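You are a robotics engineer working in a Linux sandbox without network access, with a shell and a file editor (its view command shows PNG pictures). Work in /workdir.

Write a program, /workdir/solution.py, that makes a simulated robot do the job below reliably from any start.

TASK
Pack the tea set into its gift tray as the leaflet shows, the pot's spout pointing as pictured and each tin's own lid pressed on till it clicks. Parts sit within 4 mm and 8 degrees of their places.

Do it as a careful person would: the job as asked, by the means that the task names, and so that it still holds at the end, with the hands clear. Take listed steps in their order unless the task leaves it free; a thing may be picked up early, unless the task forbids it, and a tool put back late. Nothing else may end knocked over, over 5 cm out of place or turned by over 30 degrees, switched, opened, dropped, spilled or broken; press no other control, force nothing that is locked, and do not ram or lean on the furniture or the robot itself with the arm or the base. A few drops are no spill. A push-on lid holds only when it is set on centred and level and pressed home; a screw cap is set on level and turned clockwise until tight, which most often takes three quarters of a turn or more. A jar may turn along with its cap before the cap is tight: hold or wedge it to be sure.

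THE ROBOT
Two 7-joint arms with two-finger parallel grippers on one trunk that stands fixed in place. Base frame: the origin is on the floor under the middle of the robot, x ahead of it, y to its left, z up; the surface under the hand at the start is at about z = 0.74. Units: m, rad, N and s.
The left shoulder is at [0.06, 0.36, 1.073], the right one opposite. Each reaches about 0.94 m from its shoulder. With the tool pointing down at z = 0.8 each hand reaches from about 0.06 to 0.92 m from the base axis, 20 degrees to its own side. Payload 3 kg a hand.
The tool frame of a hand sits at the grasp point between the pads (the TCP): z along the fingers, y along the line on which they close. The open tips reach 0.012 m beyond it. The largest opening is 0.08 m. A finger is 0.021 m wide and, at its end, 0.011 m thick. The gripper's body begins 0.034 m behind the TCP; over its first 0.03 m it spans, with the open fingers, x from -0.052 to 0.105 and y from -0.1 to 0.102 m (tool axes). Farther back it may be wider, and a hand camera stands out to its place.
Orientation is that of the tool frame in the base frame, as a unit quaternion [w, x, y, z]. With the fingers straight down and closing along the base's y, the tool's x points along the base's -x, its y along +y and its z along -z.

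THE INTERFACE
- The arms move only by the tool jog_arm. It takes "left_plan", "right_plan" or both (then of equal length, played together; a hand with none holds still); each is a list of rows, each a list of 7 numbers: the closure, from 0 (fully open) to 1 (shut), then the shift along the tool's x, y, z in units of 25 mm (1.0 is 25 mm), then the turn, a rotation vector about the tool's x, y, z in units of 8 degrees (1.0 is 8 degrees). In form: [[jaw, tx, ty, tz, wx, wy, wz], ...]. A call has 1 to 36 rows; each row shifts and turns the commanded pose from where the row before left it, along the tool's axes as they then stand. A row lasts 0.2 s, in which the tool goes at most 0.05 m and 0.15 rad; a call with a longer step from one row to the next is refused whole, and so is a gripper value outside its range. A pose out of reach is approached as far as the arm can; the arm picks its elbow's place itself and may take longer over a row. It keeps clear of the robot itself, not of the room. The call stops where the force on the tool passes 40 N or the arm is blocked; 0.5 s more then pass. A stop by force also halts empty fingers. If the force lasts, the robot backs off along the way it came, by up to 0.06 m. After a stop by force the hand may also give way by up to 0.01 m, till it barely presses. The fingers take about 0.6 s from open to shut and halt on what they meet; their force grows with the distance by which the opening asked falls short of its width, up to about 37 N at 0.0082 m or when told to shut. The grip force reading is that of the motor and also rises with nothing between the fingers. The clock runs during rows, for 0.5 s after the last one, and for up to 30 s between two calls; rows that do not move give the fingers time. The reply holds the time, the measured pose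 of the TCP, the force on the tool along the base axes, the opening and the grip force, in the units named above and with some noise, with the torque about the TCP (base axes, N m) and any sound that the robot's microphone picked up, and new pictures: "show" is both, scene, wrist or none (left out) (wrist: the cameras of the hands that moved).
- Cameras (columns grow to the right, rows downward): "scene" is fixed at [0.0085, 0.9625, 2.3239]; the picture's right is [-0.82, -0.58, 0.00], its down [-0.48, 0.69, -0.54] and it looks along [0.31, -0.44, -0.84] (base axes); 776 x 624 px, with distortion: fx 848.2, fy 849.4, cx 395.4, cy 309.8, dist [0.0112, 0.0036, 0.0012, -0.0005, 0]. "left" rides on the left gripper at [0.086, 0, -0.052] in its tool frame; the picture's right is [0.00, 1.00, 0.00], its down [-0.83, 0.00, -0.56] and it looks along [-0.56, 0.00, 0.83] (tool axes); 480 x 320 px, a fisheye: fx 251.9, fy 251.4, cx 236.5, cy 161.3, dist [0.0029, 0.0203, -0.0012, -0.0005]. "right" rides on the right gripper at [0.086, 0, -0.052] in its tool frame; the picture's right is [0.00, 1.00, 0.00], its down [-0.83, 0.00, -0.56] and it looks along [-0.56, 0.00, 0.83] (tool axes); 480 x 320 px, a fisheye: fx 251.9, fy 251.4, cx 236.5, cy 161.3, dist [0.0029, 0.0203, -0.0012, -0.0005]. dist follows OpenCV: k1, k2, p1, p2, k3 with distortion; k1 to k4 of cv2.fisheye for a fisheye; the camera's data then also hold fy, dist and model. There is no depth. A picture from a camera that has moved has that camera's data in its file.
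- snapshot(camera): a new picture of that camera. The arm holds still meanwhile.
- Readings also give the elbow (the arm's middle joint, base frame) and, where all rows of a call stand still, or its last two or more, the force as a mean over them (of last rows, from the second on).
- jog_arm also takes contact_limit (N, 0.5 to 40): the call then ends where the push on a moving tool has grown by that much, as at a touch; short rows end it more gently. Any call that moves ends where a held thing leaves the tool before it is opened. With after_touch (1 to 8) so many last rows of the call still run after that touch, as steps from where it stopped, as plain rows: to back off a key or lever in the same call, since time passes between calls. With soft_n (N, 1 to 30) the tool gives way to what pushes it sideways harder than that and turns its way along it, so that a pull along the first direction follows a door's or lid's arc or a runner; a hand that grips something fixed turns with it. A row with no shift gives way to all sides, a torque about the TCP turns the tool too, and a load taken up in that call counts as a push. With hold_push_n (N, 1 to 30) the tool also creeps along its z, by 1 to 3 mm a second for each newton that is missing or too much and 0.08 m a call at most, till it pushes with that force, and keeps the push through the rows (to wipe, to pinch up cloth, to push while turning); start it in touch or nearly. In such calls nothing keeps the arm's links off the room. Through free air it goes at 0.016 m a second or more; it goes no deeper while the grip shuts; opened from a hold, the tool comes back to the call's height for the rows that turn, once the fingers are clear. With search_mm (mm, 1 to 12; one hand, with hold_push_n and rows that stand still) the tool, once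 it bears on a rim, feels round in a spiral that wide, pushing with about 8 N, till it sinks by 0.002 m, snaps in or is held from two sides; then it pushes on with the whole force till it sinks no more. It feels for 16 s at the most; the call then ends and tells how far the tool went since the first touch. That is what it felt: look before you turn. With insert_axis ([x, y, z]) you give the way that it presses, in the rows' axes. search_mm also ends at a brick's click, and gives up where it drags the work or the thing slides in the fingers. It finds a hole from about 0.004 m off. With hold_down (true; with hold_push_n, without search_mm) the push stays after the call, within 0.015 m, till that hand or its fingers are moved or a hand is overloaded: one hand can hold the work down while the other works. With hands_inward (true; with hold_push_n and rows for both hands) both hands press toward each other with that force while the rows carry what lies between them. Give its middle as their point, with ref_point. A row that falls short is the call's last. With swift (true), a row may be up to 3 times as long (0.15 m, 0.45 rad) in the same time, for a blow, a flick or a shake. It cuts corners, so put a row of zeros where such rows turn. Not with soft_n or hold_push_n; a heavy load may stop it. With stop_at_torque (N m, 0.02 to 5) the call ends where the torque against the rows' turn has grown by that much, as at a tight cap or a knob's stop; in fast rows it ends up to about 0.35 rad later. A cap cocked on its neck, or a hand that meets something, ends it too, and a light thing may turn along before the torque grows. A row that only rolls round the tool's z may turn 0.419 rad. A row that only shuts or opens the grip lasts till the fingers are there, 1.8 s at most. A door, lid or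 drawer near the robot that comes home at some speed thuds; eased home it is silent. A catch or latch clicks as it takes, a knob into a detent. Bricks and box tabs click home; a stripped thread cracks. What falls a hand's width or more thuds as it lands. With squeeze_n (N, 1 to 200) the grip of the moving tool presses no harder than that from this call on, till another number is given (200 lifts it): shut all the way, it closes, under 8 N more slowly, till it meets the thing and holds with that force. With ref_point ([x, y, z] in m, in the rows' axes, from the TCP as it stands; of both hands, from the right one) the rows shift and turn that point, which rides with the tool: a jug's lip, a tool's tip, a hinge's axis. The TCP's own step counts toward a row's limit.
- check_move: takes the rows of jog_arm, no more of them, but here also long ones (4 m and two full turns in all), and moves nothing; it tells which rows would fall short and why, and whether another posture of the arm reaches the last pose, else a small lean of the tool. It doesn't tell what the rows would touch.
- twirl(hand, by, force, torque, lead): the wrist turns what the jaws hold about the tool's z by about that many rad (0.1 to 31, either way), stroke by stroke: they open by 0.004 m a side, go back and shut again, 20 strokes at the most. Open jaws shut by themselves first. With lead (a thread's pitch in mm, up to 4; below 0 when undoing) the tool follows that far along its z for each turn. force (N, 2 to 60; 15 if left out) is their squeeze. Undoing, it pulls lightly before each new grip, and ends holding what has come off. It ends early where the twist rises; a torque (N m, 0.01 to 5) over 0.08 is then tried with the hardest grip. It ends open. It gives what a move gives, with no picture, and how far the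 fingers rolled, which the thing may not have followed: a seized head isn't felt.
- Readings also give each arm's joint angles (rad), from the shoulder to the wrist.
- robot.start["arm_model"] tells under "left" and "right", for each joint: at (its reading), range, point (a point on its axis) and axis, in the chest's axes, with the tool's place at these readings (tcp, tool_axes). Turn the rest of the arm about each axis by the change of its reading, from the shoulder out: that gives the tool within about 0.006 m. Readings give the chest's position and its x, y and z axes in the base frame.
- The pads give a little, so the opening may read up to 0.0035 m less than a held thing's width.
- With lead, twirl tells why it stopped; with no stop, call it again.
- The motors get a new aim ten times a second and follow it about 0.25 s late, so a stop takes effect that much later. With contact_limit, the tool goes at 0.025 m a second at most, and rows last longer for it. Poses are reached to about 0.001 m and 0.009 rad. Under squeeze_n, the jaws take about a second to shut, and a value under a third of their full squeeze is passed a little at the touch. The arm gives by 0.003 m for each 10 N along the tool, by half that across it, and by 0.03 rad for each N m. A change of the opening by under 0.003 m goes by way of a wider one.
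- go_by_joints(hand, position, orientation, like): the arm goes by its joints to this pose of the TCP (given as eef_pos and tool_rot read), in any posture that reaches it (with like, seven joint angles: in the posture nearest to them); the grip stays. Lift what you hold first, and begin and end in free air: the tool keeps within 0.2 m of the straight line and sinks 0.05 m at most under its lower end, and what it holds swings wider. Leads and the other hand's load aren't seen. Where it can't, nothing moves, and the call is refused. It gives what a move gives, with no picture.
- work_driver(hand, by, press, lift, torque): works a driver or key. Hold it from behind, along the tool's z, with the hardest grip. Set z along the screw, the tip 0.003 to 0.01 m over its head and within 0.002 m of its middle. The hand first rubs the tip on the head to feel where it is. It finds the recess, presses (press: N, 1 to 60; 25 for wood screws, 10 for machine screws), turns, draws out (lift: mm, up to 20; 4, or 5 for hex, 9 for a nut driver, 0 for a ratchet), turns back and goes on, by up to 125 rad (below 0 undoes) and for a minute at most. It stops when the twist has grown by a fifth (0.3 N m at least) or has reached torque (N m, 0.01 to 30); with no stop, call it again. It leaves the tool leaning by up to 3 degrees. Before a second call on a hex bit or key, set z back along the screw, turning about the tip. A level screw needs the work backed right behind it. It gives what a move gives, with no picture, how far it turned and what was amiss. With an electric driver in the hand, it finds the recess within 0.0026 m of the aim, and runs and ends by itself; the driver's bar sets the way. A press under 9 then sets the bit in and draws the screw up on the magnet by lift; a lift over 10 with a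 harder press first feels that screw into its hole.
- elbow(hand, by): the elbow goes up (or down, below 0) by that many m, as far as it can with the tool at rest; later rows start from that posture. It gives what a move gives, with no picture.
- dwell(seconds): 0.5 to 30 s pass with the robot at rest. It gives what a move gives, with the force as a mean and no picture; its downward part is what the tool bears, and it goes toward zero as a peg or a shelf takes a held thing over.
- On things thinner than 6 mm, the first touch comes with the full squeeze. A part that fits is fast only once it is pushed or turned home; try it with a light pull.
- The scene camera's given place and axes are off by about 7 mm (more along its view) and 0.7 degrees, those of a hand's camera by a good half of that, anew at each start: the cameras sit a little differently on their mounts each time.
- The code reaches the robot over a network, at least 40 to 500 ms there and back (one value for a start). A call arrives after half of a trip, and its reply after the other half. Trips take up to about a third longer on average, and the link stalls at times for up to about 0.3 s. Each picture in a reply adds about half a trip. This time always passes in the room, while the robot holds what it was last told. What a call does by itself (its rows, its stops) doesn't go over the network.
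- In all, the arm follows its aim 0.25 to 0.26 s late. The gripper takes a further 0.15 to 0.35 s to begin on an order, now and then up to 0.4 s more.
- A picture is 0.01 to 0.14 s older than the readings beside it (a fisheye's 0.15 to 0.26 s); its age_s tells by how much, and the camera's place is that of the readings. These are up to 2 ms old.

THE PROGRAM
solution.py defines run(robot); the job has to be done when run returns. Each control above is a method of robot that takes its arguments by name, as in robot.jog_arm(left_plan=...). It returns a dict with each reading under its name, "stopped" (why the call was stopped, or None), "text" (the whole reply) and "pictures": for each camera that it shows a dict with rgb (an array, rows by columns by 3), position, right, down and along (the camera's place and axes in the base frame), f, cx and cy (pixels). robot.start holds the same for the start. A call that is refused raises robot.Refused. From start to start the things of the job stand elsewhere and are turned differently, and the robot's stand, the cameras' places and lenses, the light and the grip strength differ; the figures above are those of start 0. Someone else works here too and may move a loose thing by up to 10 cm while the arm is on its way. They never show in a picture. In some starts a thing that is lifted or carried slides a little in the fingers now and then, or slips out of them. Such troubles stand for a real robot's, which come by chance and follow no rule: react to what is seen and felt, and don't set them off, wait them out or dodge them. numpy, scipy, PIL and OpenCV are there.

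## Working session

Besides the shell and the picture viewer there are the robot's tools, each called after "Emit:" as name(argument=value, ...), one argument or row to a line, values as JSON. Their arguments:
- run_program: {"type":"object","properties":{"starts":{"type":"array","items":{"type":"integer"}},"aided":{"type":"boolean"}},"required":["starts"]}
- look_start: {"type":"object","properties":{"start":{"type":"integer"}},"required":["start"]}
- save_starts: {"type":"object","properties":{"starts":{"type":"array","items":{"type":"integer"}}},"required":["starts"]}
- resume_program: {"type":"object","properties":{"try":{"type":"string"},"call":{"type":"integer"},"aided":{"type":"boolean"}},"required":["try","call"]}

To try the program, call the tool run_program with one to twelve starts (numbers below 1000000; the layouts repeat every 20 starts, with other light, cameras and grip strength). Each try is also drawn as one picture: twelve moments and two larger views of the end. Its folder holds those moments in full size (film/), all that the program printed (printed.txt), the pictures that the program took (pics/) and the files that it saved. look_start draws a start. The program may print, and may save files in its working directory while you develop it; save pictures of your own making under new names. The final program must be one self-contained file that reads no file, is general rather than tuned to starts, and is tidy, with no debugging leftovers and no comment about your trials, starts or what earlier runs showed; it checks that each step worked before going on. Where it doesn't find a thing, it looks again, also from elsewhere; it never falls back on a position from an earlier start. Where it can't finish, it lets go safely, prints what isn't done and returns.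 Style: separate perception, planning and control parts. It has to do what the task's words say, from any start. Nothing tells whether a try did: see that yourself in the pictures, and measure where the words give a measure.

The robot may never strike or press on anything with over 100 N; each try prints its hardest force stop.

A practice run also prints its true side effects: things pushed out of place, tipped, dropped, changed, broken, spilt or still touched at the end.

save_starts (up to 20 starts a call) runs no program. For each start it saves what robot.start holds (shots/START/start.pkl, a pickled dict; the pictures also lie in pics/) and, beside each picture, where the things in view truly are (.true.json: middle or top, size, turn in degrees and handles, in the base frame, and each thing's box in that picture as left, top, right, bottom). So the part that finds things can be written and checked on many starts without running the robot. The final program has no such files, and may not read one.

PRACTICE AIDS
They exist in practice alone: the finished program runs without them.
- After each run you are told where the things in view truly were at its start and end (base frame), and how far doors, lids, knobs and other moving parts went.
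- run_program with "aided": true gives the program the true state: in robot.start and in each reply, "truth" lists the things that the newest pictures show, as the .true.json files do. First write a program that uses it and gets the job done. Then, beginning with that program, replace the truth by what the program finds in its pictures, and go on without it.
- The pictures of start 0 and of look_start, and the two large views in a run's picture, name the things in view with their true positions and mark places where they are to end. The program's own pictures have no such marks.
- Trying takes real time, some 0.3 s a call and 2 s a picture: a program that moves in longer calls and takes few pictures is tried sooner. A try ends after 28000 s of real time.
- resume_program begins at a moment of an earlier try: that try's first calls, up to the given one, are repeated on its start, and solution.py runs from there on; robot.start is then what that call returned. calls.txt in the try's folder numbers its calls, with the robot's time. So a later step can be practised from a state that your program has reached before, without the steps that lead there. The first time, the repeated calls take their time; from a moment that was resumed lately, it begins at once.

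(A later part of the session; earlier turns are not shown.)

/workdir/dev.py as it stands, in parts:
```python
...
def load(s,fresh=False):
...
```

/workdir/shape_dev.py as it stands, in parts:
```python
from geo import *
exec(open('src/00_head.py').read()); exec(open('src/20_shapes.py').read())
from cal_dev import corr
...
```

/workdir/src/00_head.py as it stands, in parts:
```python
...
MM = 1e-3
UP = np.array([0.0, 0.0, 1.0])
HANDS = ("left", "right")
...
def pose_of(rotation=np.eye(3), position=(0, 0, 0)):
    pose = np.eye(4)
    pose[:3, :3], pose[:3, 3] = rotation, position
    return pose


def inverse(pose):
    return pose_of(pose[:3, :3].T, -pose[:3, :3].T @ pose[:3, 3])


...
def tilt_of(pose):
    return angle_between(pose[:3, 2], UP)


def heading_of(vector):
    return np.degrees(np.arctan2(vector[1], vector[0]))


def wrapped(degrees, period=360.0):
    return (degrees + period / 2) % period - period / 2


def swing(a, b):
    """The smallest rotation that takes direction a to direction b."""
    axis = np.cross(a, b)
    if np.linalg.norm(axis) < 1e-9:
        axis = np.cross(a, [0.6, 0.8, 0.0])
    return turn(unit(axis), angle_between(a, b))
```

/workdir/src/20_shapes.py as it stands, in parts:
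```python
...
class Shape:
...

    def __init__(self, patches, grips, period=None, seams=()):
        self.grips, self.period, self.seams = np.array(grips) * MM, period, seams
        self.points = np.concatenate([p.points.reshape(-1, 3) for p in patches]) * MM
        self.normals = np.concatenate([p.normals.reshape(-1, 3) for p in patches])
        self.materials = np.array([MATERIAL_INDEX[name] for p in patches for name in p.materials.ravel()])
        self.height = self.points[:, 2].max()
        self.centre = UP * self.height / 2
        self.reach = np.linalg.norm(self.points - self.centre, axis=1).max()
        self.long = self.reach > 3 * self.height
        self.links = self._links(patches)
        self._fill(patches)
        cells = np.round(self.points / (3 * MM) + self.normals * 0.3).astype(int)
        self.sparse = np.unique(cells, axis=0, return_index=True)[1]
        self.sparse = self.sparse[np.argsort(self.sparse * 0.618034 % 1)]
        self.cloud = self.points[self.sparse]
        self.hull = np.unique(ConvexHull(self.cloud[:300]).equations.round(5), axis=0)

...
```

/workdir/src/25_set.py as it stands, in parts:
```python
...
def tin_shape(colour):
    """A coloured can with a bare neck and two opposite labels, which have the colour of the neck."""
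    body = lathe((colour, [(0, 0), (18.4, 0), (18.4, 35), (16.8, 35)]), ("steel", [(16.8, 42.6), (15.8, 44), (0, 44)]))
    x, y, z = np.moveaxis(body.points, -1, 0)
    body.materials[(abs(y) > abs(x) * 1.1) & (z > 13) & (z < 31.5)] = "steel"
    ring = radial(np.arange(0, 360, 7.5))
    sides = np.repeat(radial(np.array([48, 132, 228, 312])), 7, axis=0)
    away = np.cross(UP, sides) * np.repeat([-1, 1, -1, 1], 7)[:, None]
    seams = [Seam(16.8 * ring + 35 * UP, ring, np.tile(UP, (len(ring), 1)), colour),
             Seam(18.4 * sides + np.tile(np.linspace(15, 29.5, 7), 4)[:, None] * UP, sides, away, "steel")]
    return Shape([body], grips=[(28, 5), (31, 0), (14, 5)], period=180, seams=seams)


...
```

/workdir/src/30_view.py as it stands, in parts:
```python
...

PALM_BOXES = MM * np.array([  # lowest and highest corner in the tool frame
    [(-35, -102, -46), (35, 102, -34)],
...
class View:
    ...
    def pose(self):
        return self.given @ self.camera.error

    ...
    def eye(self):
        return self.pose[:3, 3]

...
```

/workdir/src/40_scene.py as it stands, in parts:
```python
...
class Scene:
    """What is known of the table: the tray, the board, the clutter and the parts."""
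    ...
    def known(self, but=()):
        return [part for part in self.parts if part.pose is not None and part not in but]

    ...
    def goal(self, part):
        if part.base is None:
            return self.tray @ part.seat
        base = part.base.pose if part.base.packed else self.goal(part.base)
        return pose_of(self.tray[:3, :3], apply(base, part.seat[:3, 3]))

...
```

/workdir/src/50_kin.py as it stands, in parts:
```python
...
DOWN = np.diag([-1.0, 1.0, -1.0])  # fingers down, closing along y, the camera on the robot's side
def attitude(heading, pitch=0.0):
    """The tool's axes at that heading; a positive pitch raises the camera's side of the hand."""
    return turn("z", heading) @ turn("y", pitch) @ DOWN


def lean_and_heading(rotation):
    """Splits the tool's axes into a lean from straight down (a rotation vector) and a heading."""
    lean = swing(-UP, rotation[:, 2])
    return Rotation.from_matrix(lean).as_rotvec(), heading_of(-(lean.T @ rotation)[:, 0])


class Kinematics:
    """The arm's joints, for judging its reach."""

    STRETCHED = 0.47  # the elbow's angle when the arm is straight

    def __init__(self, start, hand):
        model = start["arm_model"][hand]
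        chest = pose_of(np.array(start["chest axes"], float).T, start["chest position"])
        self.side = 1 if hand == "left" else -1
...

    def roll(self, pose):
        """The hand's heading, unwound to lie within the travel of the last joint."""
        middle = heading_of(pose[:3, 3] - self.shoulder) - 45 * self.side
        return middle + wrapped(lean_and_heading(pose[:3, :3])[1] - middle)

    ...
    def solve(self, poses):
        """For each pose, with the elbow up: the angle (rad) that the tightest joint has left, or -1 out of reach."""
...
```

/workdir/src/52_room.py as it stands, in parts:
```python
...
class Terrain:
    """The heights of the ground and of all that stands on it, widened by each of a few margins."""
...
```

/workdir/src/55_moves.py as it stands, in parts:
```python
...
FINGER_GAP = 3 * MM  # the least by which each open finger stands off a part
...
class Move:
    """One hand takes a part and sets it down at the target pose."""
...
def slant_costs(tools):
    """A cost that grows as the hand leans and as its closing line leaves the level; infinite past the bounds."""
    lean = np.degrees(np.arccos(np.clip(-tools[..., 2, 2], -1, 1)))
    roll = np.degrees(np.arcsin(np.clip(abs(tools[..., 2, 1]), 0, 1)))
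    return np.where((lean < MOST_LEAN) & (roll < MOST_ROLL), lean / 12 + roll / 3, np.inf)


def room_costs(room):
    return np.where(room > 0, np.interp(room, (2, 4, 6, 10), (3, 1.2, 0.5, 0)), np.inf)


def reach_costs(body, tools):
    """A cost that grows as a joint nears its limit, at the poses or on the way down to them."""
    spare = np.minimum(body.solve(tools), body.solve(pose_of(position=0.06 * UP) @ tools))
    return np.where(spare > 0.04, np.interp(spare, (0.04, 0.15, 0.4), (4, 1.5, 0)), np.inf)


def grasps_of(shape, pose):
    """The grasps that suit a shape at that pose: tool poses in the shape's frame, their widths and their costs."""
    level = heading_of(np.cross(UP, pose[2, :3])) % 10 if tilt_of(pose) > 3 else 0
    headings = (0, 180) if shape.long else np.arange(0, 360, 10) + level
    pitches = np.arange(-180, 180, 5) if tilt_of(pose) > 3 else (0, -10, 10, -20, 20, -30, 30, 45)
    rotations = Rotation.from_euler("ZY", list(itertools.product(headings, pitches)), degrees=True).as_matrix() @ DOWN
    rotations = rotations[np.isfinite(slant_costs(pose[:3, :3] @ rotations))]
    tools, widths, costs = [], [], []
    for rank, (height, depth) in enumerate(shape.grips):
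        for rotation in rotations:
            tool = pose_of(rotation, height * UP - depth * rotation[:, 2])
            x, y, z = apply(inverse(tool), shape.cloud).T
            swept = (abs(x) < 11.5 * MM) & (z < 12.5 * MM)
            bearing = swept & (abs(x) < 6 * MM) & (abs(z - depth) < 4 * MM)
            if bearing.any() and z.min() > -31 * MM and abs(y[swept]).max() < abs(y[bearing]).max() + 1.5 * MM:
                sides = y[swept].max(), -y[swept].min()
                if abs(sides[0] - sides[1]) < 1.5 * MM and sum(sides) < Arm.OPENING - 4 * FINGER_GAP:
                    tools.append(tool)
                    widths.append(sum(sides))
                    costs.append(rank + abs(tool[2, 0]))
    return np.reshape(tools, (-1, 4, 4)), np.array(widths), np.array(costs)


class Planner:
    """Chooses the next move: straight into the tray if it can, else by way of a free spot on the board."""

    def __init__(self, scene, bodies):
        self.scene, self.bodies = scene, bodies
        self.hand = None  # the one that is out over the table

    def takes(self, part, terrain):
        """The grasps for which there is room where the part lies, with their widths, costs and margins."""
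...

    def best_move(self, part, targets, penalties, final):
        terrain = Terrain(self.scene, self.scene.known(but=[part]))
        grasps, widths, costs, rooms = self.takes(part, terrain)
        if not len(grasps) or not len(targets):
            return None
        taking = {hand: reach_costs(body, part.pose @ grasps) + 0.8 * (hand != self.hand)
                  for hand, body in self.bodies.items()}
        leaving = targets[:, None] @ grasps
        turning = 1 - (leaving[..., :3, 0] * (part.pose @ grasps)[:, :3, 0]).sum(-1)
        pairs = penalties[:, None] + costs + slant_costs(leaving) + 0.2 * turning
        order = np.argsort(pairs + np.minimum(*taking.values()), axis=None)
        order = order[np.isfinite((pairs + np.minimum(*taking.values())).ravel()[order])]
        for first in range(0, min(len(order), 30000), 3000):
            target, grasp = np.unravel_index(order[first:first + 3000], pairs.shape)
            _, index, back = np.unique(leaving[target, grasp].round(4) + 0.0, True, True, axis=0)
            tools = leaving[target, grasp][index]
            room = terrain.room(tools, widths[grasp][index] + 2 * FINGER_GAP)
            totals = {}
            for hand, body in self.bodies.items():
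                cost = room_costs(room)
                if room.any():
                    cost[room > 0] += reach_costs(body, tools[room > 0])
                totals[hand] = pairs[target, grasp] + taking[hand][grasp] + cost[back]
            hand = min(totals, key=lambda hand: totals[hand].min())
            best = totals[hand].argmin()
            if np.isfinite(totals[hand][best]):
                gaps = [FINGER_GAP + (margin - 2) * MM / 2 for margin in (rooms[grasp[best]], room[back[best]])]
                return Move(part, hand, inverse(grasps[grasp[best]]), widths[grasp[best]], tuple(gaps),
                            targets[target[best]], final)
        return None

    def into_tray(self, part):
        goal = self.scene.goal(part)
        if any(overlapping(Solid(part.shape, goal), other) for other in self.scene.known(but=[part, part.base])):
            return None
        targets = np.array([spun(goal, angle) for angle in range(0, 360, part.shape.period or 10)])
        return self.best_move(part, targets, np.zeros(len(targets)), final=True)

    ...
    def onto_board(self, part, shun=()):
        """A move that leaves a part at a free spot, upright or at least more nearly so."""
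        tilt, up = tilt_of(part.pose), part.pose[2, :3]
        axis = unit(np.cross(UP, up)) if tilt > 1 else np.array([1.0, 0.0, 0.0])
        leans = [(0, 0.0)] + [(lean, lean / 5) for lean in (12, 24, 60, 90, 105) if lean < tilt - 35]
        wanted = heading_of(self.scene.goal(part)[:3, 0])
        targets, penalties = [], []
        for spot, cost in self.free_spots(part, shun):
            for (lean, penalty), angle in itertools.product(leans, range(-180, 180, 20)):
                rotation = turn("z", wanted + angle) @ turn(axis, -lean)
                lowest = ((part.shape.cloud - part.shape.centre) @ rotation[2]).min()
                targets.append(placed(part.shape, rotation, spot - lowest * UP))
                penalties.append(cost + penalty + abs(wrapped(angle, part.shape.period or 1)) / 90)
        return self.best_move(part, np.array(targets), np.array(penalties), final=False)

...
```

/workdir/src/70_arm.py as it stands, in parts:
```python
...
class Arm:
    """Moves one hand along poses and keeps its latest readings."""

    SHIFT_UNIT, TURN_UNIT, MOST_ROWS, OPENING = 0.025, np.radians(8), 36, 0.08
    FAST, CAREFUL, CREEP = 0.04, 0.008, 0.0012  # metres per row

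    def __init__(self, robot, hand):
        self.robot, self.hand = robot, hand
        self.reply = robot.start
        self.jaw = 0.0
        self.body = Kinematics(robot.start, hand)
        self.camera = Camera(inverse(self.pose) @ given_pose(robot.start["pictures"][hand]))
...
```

```bash
cd /workdir; export OMP_NUM_THREADS=1 OPENBLAS_NUM_THREADS=1; python -m cProfile -o /tmp/p.out t7.py 0 >/dev/null; python -c "
import pstats; pstats.Stats('/tmp/p.out').sort_stats('cumtime').print_stats('workdir',14)" | cut -c1-130 | tail -17; python - <<'E'
from t7 import *
tray,b,bh,c,l,P,start=pickle.load(open('cache/plan19.pkl','rb')); sc=Scene(tray); sc.board,sc.board_half,sc.colourful,sc.leaflet=b,bh,c,l
for p,a in zip(sc.parts,P): p.pose=a
p=sc.parts[3]; print(p.middle,p.pose[:3,2],tray[:3,3])
print(np.array(start['arm_model']['right']['range']).T)
pl=Planner(sc,{h:Kinematics(start,h) for h in HANDS})
g,w,cs,r=pl.takes(p,Terrain(sc,sc.known(but=[p,sc.parts[4]])))
T=p.pose@g; sp=pl.bodies['right'].solve(T)
print([(round(heading_of(-t[:3,0])),round(np.sign(t[2,0])*(180-tilt_of(t))),round(180-tilt_of(gg)),int(rr),round(s,2)) for t,gg,rr,s in zip(T,g,r,sp)][:60])
E
```

```text
   ncalls  tottime  percall  cumtime  percall filename:lineno(function)
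       18    0.001    0.000   81.507    4.528 /workdir/src/55_moves.py:166(next_move)
       19    0.091    0.005   74.679    3.930 /workdir/src/55_moves.py:80(best_move)
       18    0.010    0.001   70.697    3.928 /workdir/src/55_moves.py:111(into_tray)
      170    7.522    0.044   65.983    0.388 /workdir/src/50_kin.py:64(solve)
       74    0.009    0.000   64.783    0.875 /workdir/src/55_moves.py:34(reach_costs)
    48410    0.511    0.000   31.332    0.001 /workdir/src/50_kin.py:36(roll)
    48410    4.259    0.000   30.434    0.001 /workdir/src/50_kin.py:14(lean_and_heading)
    48411    0.589    0.000   16.704    0.000 /workdir/src/00_head.py:80(swing)
     5100   10.170    0.002   11.701    0.002 /workdir/src/50_kin.py:51(forward)
       32    0.043    0.001    9.483    0.296 /workdir/src/55_moves.py:70(takes)
       50    0.028    0.001    6.388    0.128 /workdir/src/52_room.py:49(room)
        1    0.057    0.057    5.977    5.977 /workdir/src/55_moves.py:139(onto_board)
       18    0.001    0.000    4.813    0.267 /workdir/src/55_moves.py:154(hemmed_in_by)
      385    1.338    0.003    4.722    0.012 /workdir/src/52_room.py:45(headroom)


[ 0.75944082 -0.11708124  0.7538093 ] [0.95791561 0.28703895 0.00251737] [0.49504748 0.25621275 0.77049777]
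[[-2.86234 -1.72788 -2.86234  0.10472 -2.86234 -0.57596 -3.64774]
 [ 2.86234  1.72788  2.86234  3.03687  2.86234  3.12414  2.07694]]
[]
```

```bash
cd /workdir; export OMP_NUM_THREADS=1 OPENBLAS_NUM_THREADS=1; python - <<'E'
def sub(f,a,b,n=1):
    s=open(f).read(); assert a in s,(f,a); open(f,'w').write(s.replace(a,b,n))
f='src/00_head.py'
sub(f,'np.degrees(np.arctan2(vector[1], vector[0]))','np.degrees(np.arctan2(vector[..., 1], vector[..., 0]))')
f='src/50_kin.py'
s=open(f).read()
a=s.index('def lean_and_heading'); b=s.index('class Kinematics')
s=s[:a]+'''def lean_of(pose):
    """The rotation vector by which the tool leans from straight down."""
    return Rotation.from_matrix(swing(-UP, pose[:3, 2])).as_rotvec()


'''+s[b:]
a=s.index('    def roll(self'); 
s=s[:a]+'''    def bearing(self, points):
        return heading_of(points - self.shoulder)

    def roll(self, poses):
        """The hand's heading apart from its lean, unwound to lie within the travel of the last joint."""
        middle = self.bearing(poses[..., :3, 3]) - 45 * self.side
        heading = np.degrees(np.arctan2(-poses[..., 1, 0] - poses[..., 0, 1], poses[..., 1, 1] - poses[..., 0, 0]))
        return middle + wrapped(heading - middle)

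    def glide(self, start, goal, fine=False):
        """Poses from start to goal along a straight line, with the hand rolling the way its joint allows."""
        lean0, lean1, roll0, roll1 = lean_of(start), lean_of(goal), self.roll(start), self.roll(goal)
        degrees = max(abs(roll1 - roll0), np.degrees(np.linalg.norm(lean1 - lean0)))
        count = 1 + int(degrees / 8 + np.linalg.norm((goal - start)[:3, 3]) / 0.015 if fine else degrees / 36)
        return [pose_of(Rotation.from_rotvec(lean0 + t * (lean1 - lean0)).as_matrix()
                        @ attitude(roll0 + t * (roll1 - roll0)), start[:3, 3] + t * (goal[:3, 3] - start[:3, 3]))
                for t in np.arange(1, count + 1) / count]

    def forward(self, joints):
        """For rows of joint angles: the tool's axes and place, and each joint's axis and a point on it."""
        rotation, shift = np.tile(np.eye(3), (len(joints), 1, 1)), np.zeros((len(joints), 3))
        axes, points = [], []
        for axis, point, angle in zip(self.axes, self.points, (joints - self.zero).T[..., None, None]):
            axes.append(rotation @ axis)
            points.append(rotation @ point + shift)
            cross = np.array([[0, -axis[2], axis[1]], [axis[2], 0, -axis[0]], [-axis[1], axis[0], 0]])
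            rotation = rotation @ (np.eye(3) + np.sin(angle) * cross + (1 - np.cos(angle)) * (cross @ cross))
            shift = points[-1] - rotation @ point
        return rotation @ self.tool[:3, :3], rotation @ self.tool[:3, 3] + shift, np.stack(axes, 1), np.stack(points, 1)

    def solve(self, poses):
        """For each pose, with the elbow up: the angle (rad) that the tightest joint has left, or -1 out of reach."""
        poses = np.asarray(poses)
        bearing = np.radians(self.bearing(poses[:, :3, 3]))
        joints = np.tile([0, 0.4, 0, 1.9, 0, 0.85, 0], (len(poses), 1))
        joints[:, 0] = -self.side * bearing
        joints[:, 6] = self.side * (np.radians(self.roll(poses)) - bearing)
        ease = np.array([1, 1, 0.4, 1, 1, 1, 1])
        left = np.arange(len(poses))
        for _ in range(25):
            rotations, places, axes, points = self.forward(joints[left])
            spin = np.cross(rotations, poses[left, :3, :3], axis=1).sum(-1) / 2
            miss = np.c_[poses[left, :3, 3] - places, 0.3 * spin]
            columns = np.dstack([np.cross(axes, places[:, None] - points), 0.3 * axes]) * ease[:, None]
            gram = columns.transpose(0, 2, 1) @ columns + 2e-4 * np.eye(6)
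            step = (columns @ np.linalg.solve(gram, miss[..., None]))[..., 0] * ease
            joints[left] += step / np.maximum(1, abs(step).max(1, keepdims=True) / 0.35)
            joints[:, 3] = np.maximum(joints[:, 3], self.STRETCHED)
            left = left[np.linalg.norm(miss, axis=1) > 2 * MM]
            if not len(left):
                break
        spare = np.minimum(joints - self.limits[0], self.limits[1] - joints)
        spare[:, 3] = np.minimum(spare[:, 3], joints[:, 3] - self.STRETCHED)
        spare[:, 5] = np.minimum(spare[:, 5], joints[:, 5])
        spare[left] = -1.0
        return spare.min(1)

    def reaches(self, point):
        """Whether the hand gets to a point with its fingers down."""
        return self.solve([pose_of(attitude(self.bearing(point)), point)])[0] > 0.1
'''
open(f,'w').write(s)

f='src/20_shapes.py'
sub(f,'''    """

    def __init__(self, patches, grips, period=None, seams=()):
        self.grips, self.period, self.seams = np.array(grips) * MM, period, seams
''','''    'flat_ends' tells that it may also be gripped by its two ends.
    """

    def __init__(self, patches, grips, period=None, seams=(), flat_ends=False):
        self.grips, self.period, self.seams, self.flat_ends = np.array(grips) * MM, period, seams, flat_ends
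''')
sub('src/25_set.py','grips=[(28, 5), (31, 0), (14, 5)], period=180, seams=seams)','grips=[(28, 5), (31, 0), (28, 8), (14, 7)], period=180, seams=seams, flat_ends=True)')

f='src/55_moves.py'
s=open(f).read()
a=s.index('def grasps_of'); b=s.index('class Planner')
s=s[:a]+'''def grasp_attitudes(shape, pose):
    """Tool axes, in the shape's frame, that close across its axis; for a shape with flat ends also along it."""
    tilted = tilt_of(pose) > 3
    level = heading_of(np.cross(UP, pose[2, :3])) % 10 if tilted else 0
    headings = (0, 180) if shape.long else np.arange(0, 360, 10) + level
    pitches = np.arange(-180, 180, 5) if tilted else (0, -10, 10, -20, 20, -30, 30, 45)
    across = Rotation.from_euler("ZY", list(itertools.product(headings, pitches)), degrees=True).as_matrix() @ DOWN
    ends = list(itertools.product(headings, (-90, 90)))
    along = Rotation.from_euler("ZX", ends, degrees=True).as_matrix() @ DOWN
    return [rotations[np.isfinite(slant_costs(pose[:3, :3] @ rotations))] for rotations in (across, along)]


def grasps_of(shape, pose):
    """The grasps that suit a shape at that pose: tool poses in the shape's frame, their widths and their costs."""
    across, along = grasp_attitudes(shape, pose)
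    kinds = [(across, *grip) for grip in shape.grips] + [(along, shape.height / 2, 5 * MM)] * shape.flat_ends
    tools, widths, costs = [], [], []
    for rank, (rotations, height, depth) in enumerate(kinds):
        x, y, z = np.moveaxis((shape.cloud - height * UP).astype(np.float32) @ rotations.astype(np.float32), -1, 0)
        swept = (abs(x) < 11.5 * MM) & (z < 12.5 * MM - depth)
        bearing = swept & (abs(x) < 6 * MM) & (abs(z) < 4 * MM)
        near, far = (y * swept).max(1), (-y * swept).max(1)
        good = ((np.maximum(near, far) < (abs(y) * bearing).max(1) + 1.5 * MM) & (abs(near - far) < 1.5 * MM)
                & (z.min(1) + depth > -31 * MM) & (near + far < OPENING - 4 * FINGER_GAP))
        tools += [pose_of(rotation, height * UP - depth * rotation[:, 2]) for rotation in rotations[good]]
        widths.append((near + far)[good])
        costs.append(rank + abs(rotations[good, 2, 0]))
    return np.reshape(tools, (-1, 4, 4)), np.concatenate(widths), np.concatenate(costs)


def distinct(poses):
    """The indices of the different poses, and for each pose its number among those."""
    keys = poses[:, :3].round(4).reshape(-1, 12) @ np.sqrt(np.arange(2, 14))
    return np.unique(keys.round(9), return_index=True, return_inverse=True)[1:]


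'''+s[b:]
a=s.index('    def best_move'); b=s.index('    def into_tray')
s=s[:a]+'''    def best_move(self, part, targets, penalties, final):
        """The cheapest pairing of a grasp and a target for which there is room and reach at both ends."""
        terrain = Terrain(self.scene, self.scene.known(but=[part]))
        grasps, widths, costs, rooms = self.takes(part, terrain)
        if not len(grasps) or not len(targets):
            return None
        taking, leaving = part.pose @ grasps, targets[:, None] @ grasps
        turning = 1 - (leaving[..., :3, 0] * taking[:, :3, 0]).sum(-1)
        pairs = penalties[:, None] + costs + slant_costs(leaving) + 0.2 * turning
        order = np.argsort(pairs, axis=None)[:min(np.isfinite(pairs).sum(), 30000)]
        for first in range(0, len(order), 3000):
            target, grasp = np.unravel_index(order[first:first + 3000], pairs.shape)
            index, back = distinct(leaving[target, grasp])
            room = terrain.room(leaving[target, grasp][index], widths[grasp][index] + 2 * FINGER_GAP)[back]
            total = pairs[target, grasp] + room_costs(room)
            fitting = np.argsort(total)[:(room > 0).sum()]
            for group in np.split(fitting, [300]):
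                hand, best = self.best_reach(taking[grasp[group]], leaving[target[group], grasp[group]], total[group])
                if hand:
                    k = group[best]
                    gaps = [FINGER_GAP + (margin - 2) * MM / 2 for margin in (rooms[grasp[k]], room[k])]
                    return Move(part, hand, inverse(grasps[grasp[k]]), widths[grasp[k]], gaps, targets[target[k]], final)
        return None

    def best_reach(self, taking, leaving, costs):
        """The hand and the index of the pair of tool poses that cost least with reach counted in, or Nones."""
        best, least = (None, None), np.inf
        if len(costs):
            tools = np.r_[taking, leaving]
            index, back = distinct(tools)
            for hand, body in self.bodies.items():
                total = costs + reach_costs(body, tools[index])[back].reshape(2, -1).sum(0) + 0.8 * (hand != self.hand)
                if total.min() < least:
                    best, least = (hand, total.argmin()), total.min()
        return best

'''+s[b:]
s=s.replace('''        leans = [(0, 0.0)] + [(lean, lean / 5) for lean in (12, 24, 60, 90, 105) if lean < tilt - 35]
''','''        leans = [(0, 0)] + [(lean, lean / 5) for lean in (12, 24, 60, 90, 105) if lean < tilt - 35]
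        leans += [(tilt, 30)] * int(tilt > 45)
''')
s=s.replace('''    spare = np.minimum(body.solve(tools), body.solve(pose_of(position=0.06 * UP) @ tools))
''','''    spare = body.solve(np.r_[tools, pose_of(position=0.06 * UP) @ tools]).reshape(2, -1).min(0)
''')
open(f,'w').write(s)
f='src/30_view.py'
sub(f,'PALM_BOXES = MM','OPENING = 0.08\nPALM_BOXES = MM')
f='src/70_arm.py'
sub(f,'SHIFT_UNIT, TURN_UNIT, MOST_ROWS, OPENING = 0.025, np.radians(8), 36, 0.08','SHIFT_UNIT, TURN_UNIT, MOST_ROWS = 0.025, np.radians(8), 36')
E
(timeout 560 python t7.py 0 1 2 4 5 6 7 8 9 10 > /tmp/a.txt 2>&1 &  timeout 560 python t7.py 3 15 19 11 12 13 14 16 17 18 > /tmp/b.txt 2>&1; wait); cat /tmp/a.txt /tmp/b.txt | sed 's/ L-[a-z]*T:.\[g7\/[34]\]//g; s/ scoop:.\[g7\/4\]//'
```

```text
0 20s ~redT:r(-21>53)[g3/7]t86>12
1 18s blackT:r(-20>0) L-greenT:r(-17>0)[g5/4] cup4(blue:l(-23>35)
2 22s ~scoop:lt0>0 ~blackT:r(-24>53)t89>12 cup1(gree:l(20>20) cup2(whit:l(20>20) cup3(blue:l(10>10)
4 17s ~scoop:lt0>0 L-blackT:r(19>0)[g7/4]
5 16s
6 14s L-redT:l(24>-5)[g5/3] L-blackT:r[g5/4] cup5(whit:l(10>10)
7 11s ~scoop:lt0>0 cup5(whit:l(10>10)
8 14s ~scoop:r(-30>-30)t0>0
9 17s ~scoop:l(10>10)t0>0 ~greenT:r(43>-38)t93>12 L-greenT:r(10>10)[g7/4] cup1(gree:r(10>10) cup5(whit:l(-10>-10)
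10 18s ~scoop:lt0>0 redT:r(-9>10) ~blackT:r(44>-33)t89>12 L-redT:r(-21>10)[g5/4] L-blackT:r(-5>30)[g7/3]
3 14s pot:r(54>0) L-blackT:r[g5/4] cup1(gree:l(10>10) cup5(whit:r(10>10)
15 21s ~greenT:r(52>-35)t87>0
19 22s ~redT:r(-14>56)[g4/7]t90>24 ~greenT:r(-10>56)t90>24 ~scoop:l(-10>-10)t0>0
   re-examined L-greenT 0.84 t16/29
   re-examined tortoise 0.62 t129/25
11 24s L-redT:r(-15>10)[g4/4] L-greenT:l(11>-5)[g5/4] L-blackT:l[g5/4] ~cup6(gree:lt0>0 !!tortoise NONE cup1(gree:l(20>20) cup2(whit:l(10>10) cup4(blue:r(20>20)
12 12s ~scoop:lt0>0 blackT:r(-33>55) cup5(whit:r(-10>-10)
   re-examined L-greenT 0.81 t0/29
13 11s ~scoop:lt0>0 greenT:r(55>-40)[g5/3] L-greenT:r(10>10)[g7/4]
   re-examined L-greenT 0.78 t13/27
   re-examined cup5(whit 0.72 t65/65
14 13s L-pot:r(31>0) ~scoop:lt0>0 L-greenT:r(2>15)[g7/4] L-blackT:r(-29>0)[g5/4] cup5(whit:l(-35>30)
   re-examined pot 0.75 t26/26
   re-examined greenT 0.63 t91/90
16 17s pot:r(26>0) ~scoop:r(-10>-10)t0>0 ~greenT:r(-31>60)t91>0 L-blackT:r(-21>0)[g5/4] cup1(gree:r(10>10)
17 17s L-pot:l(7>-5) ~scoop:lt0>0 ~redT:r(34>-43)t89>12
   re-examined tortoise 0.70 t25/26
18 15s ~scoop:lt0>0 L-blackT:l(34>0)[g7/4] ~tortoise:l(-8>-25)t25>0 cup1(gree:l(20>20) cup2(whit:l(-20>-20) cup3(blue:l(10>10) cup5(whit:l(-10>-10)
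```

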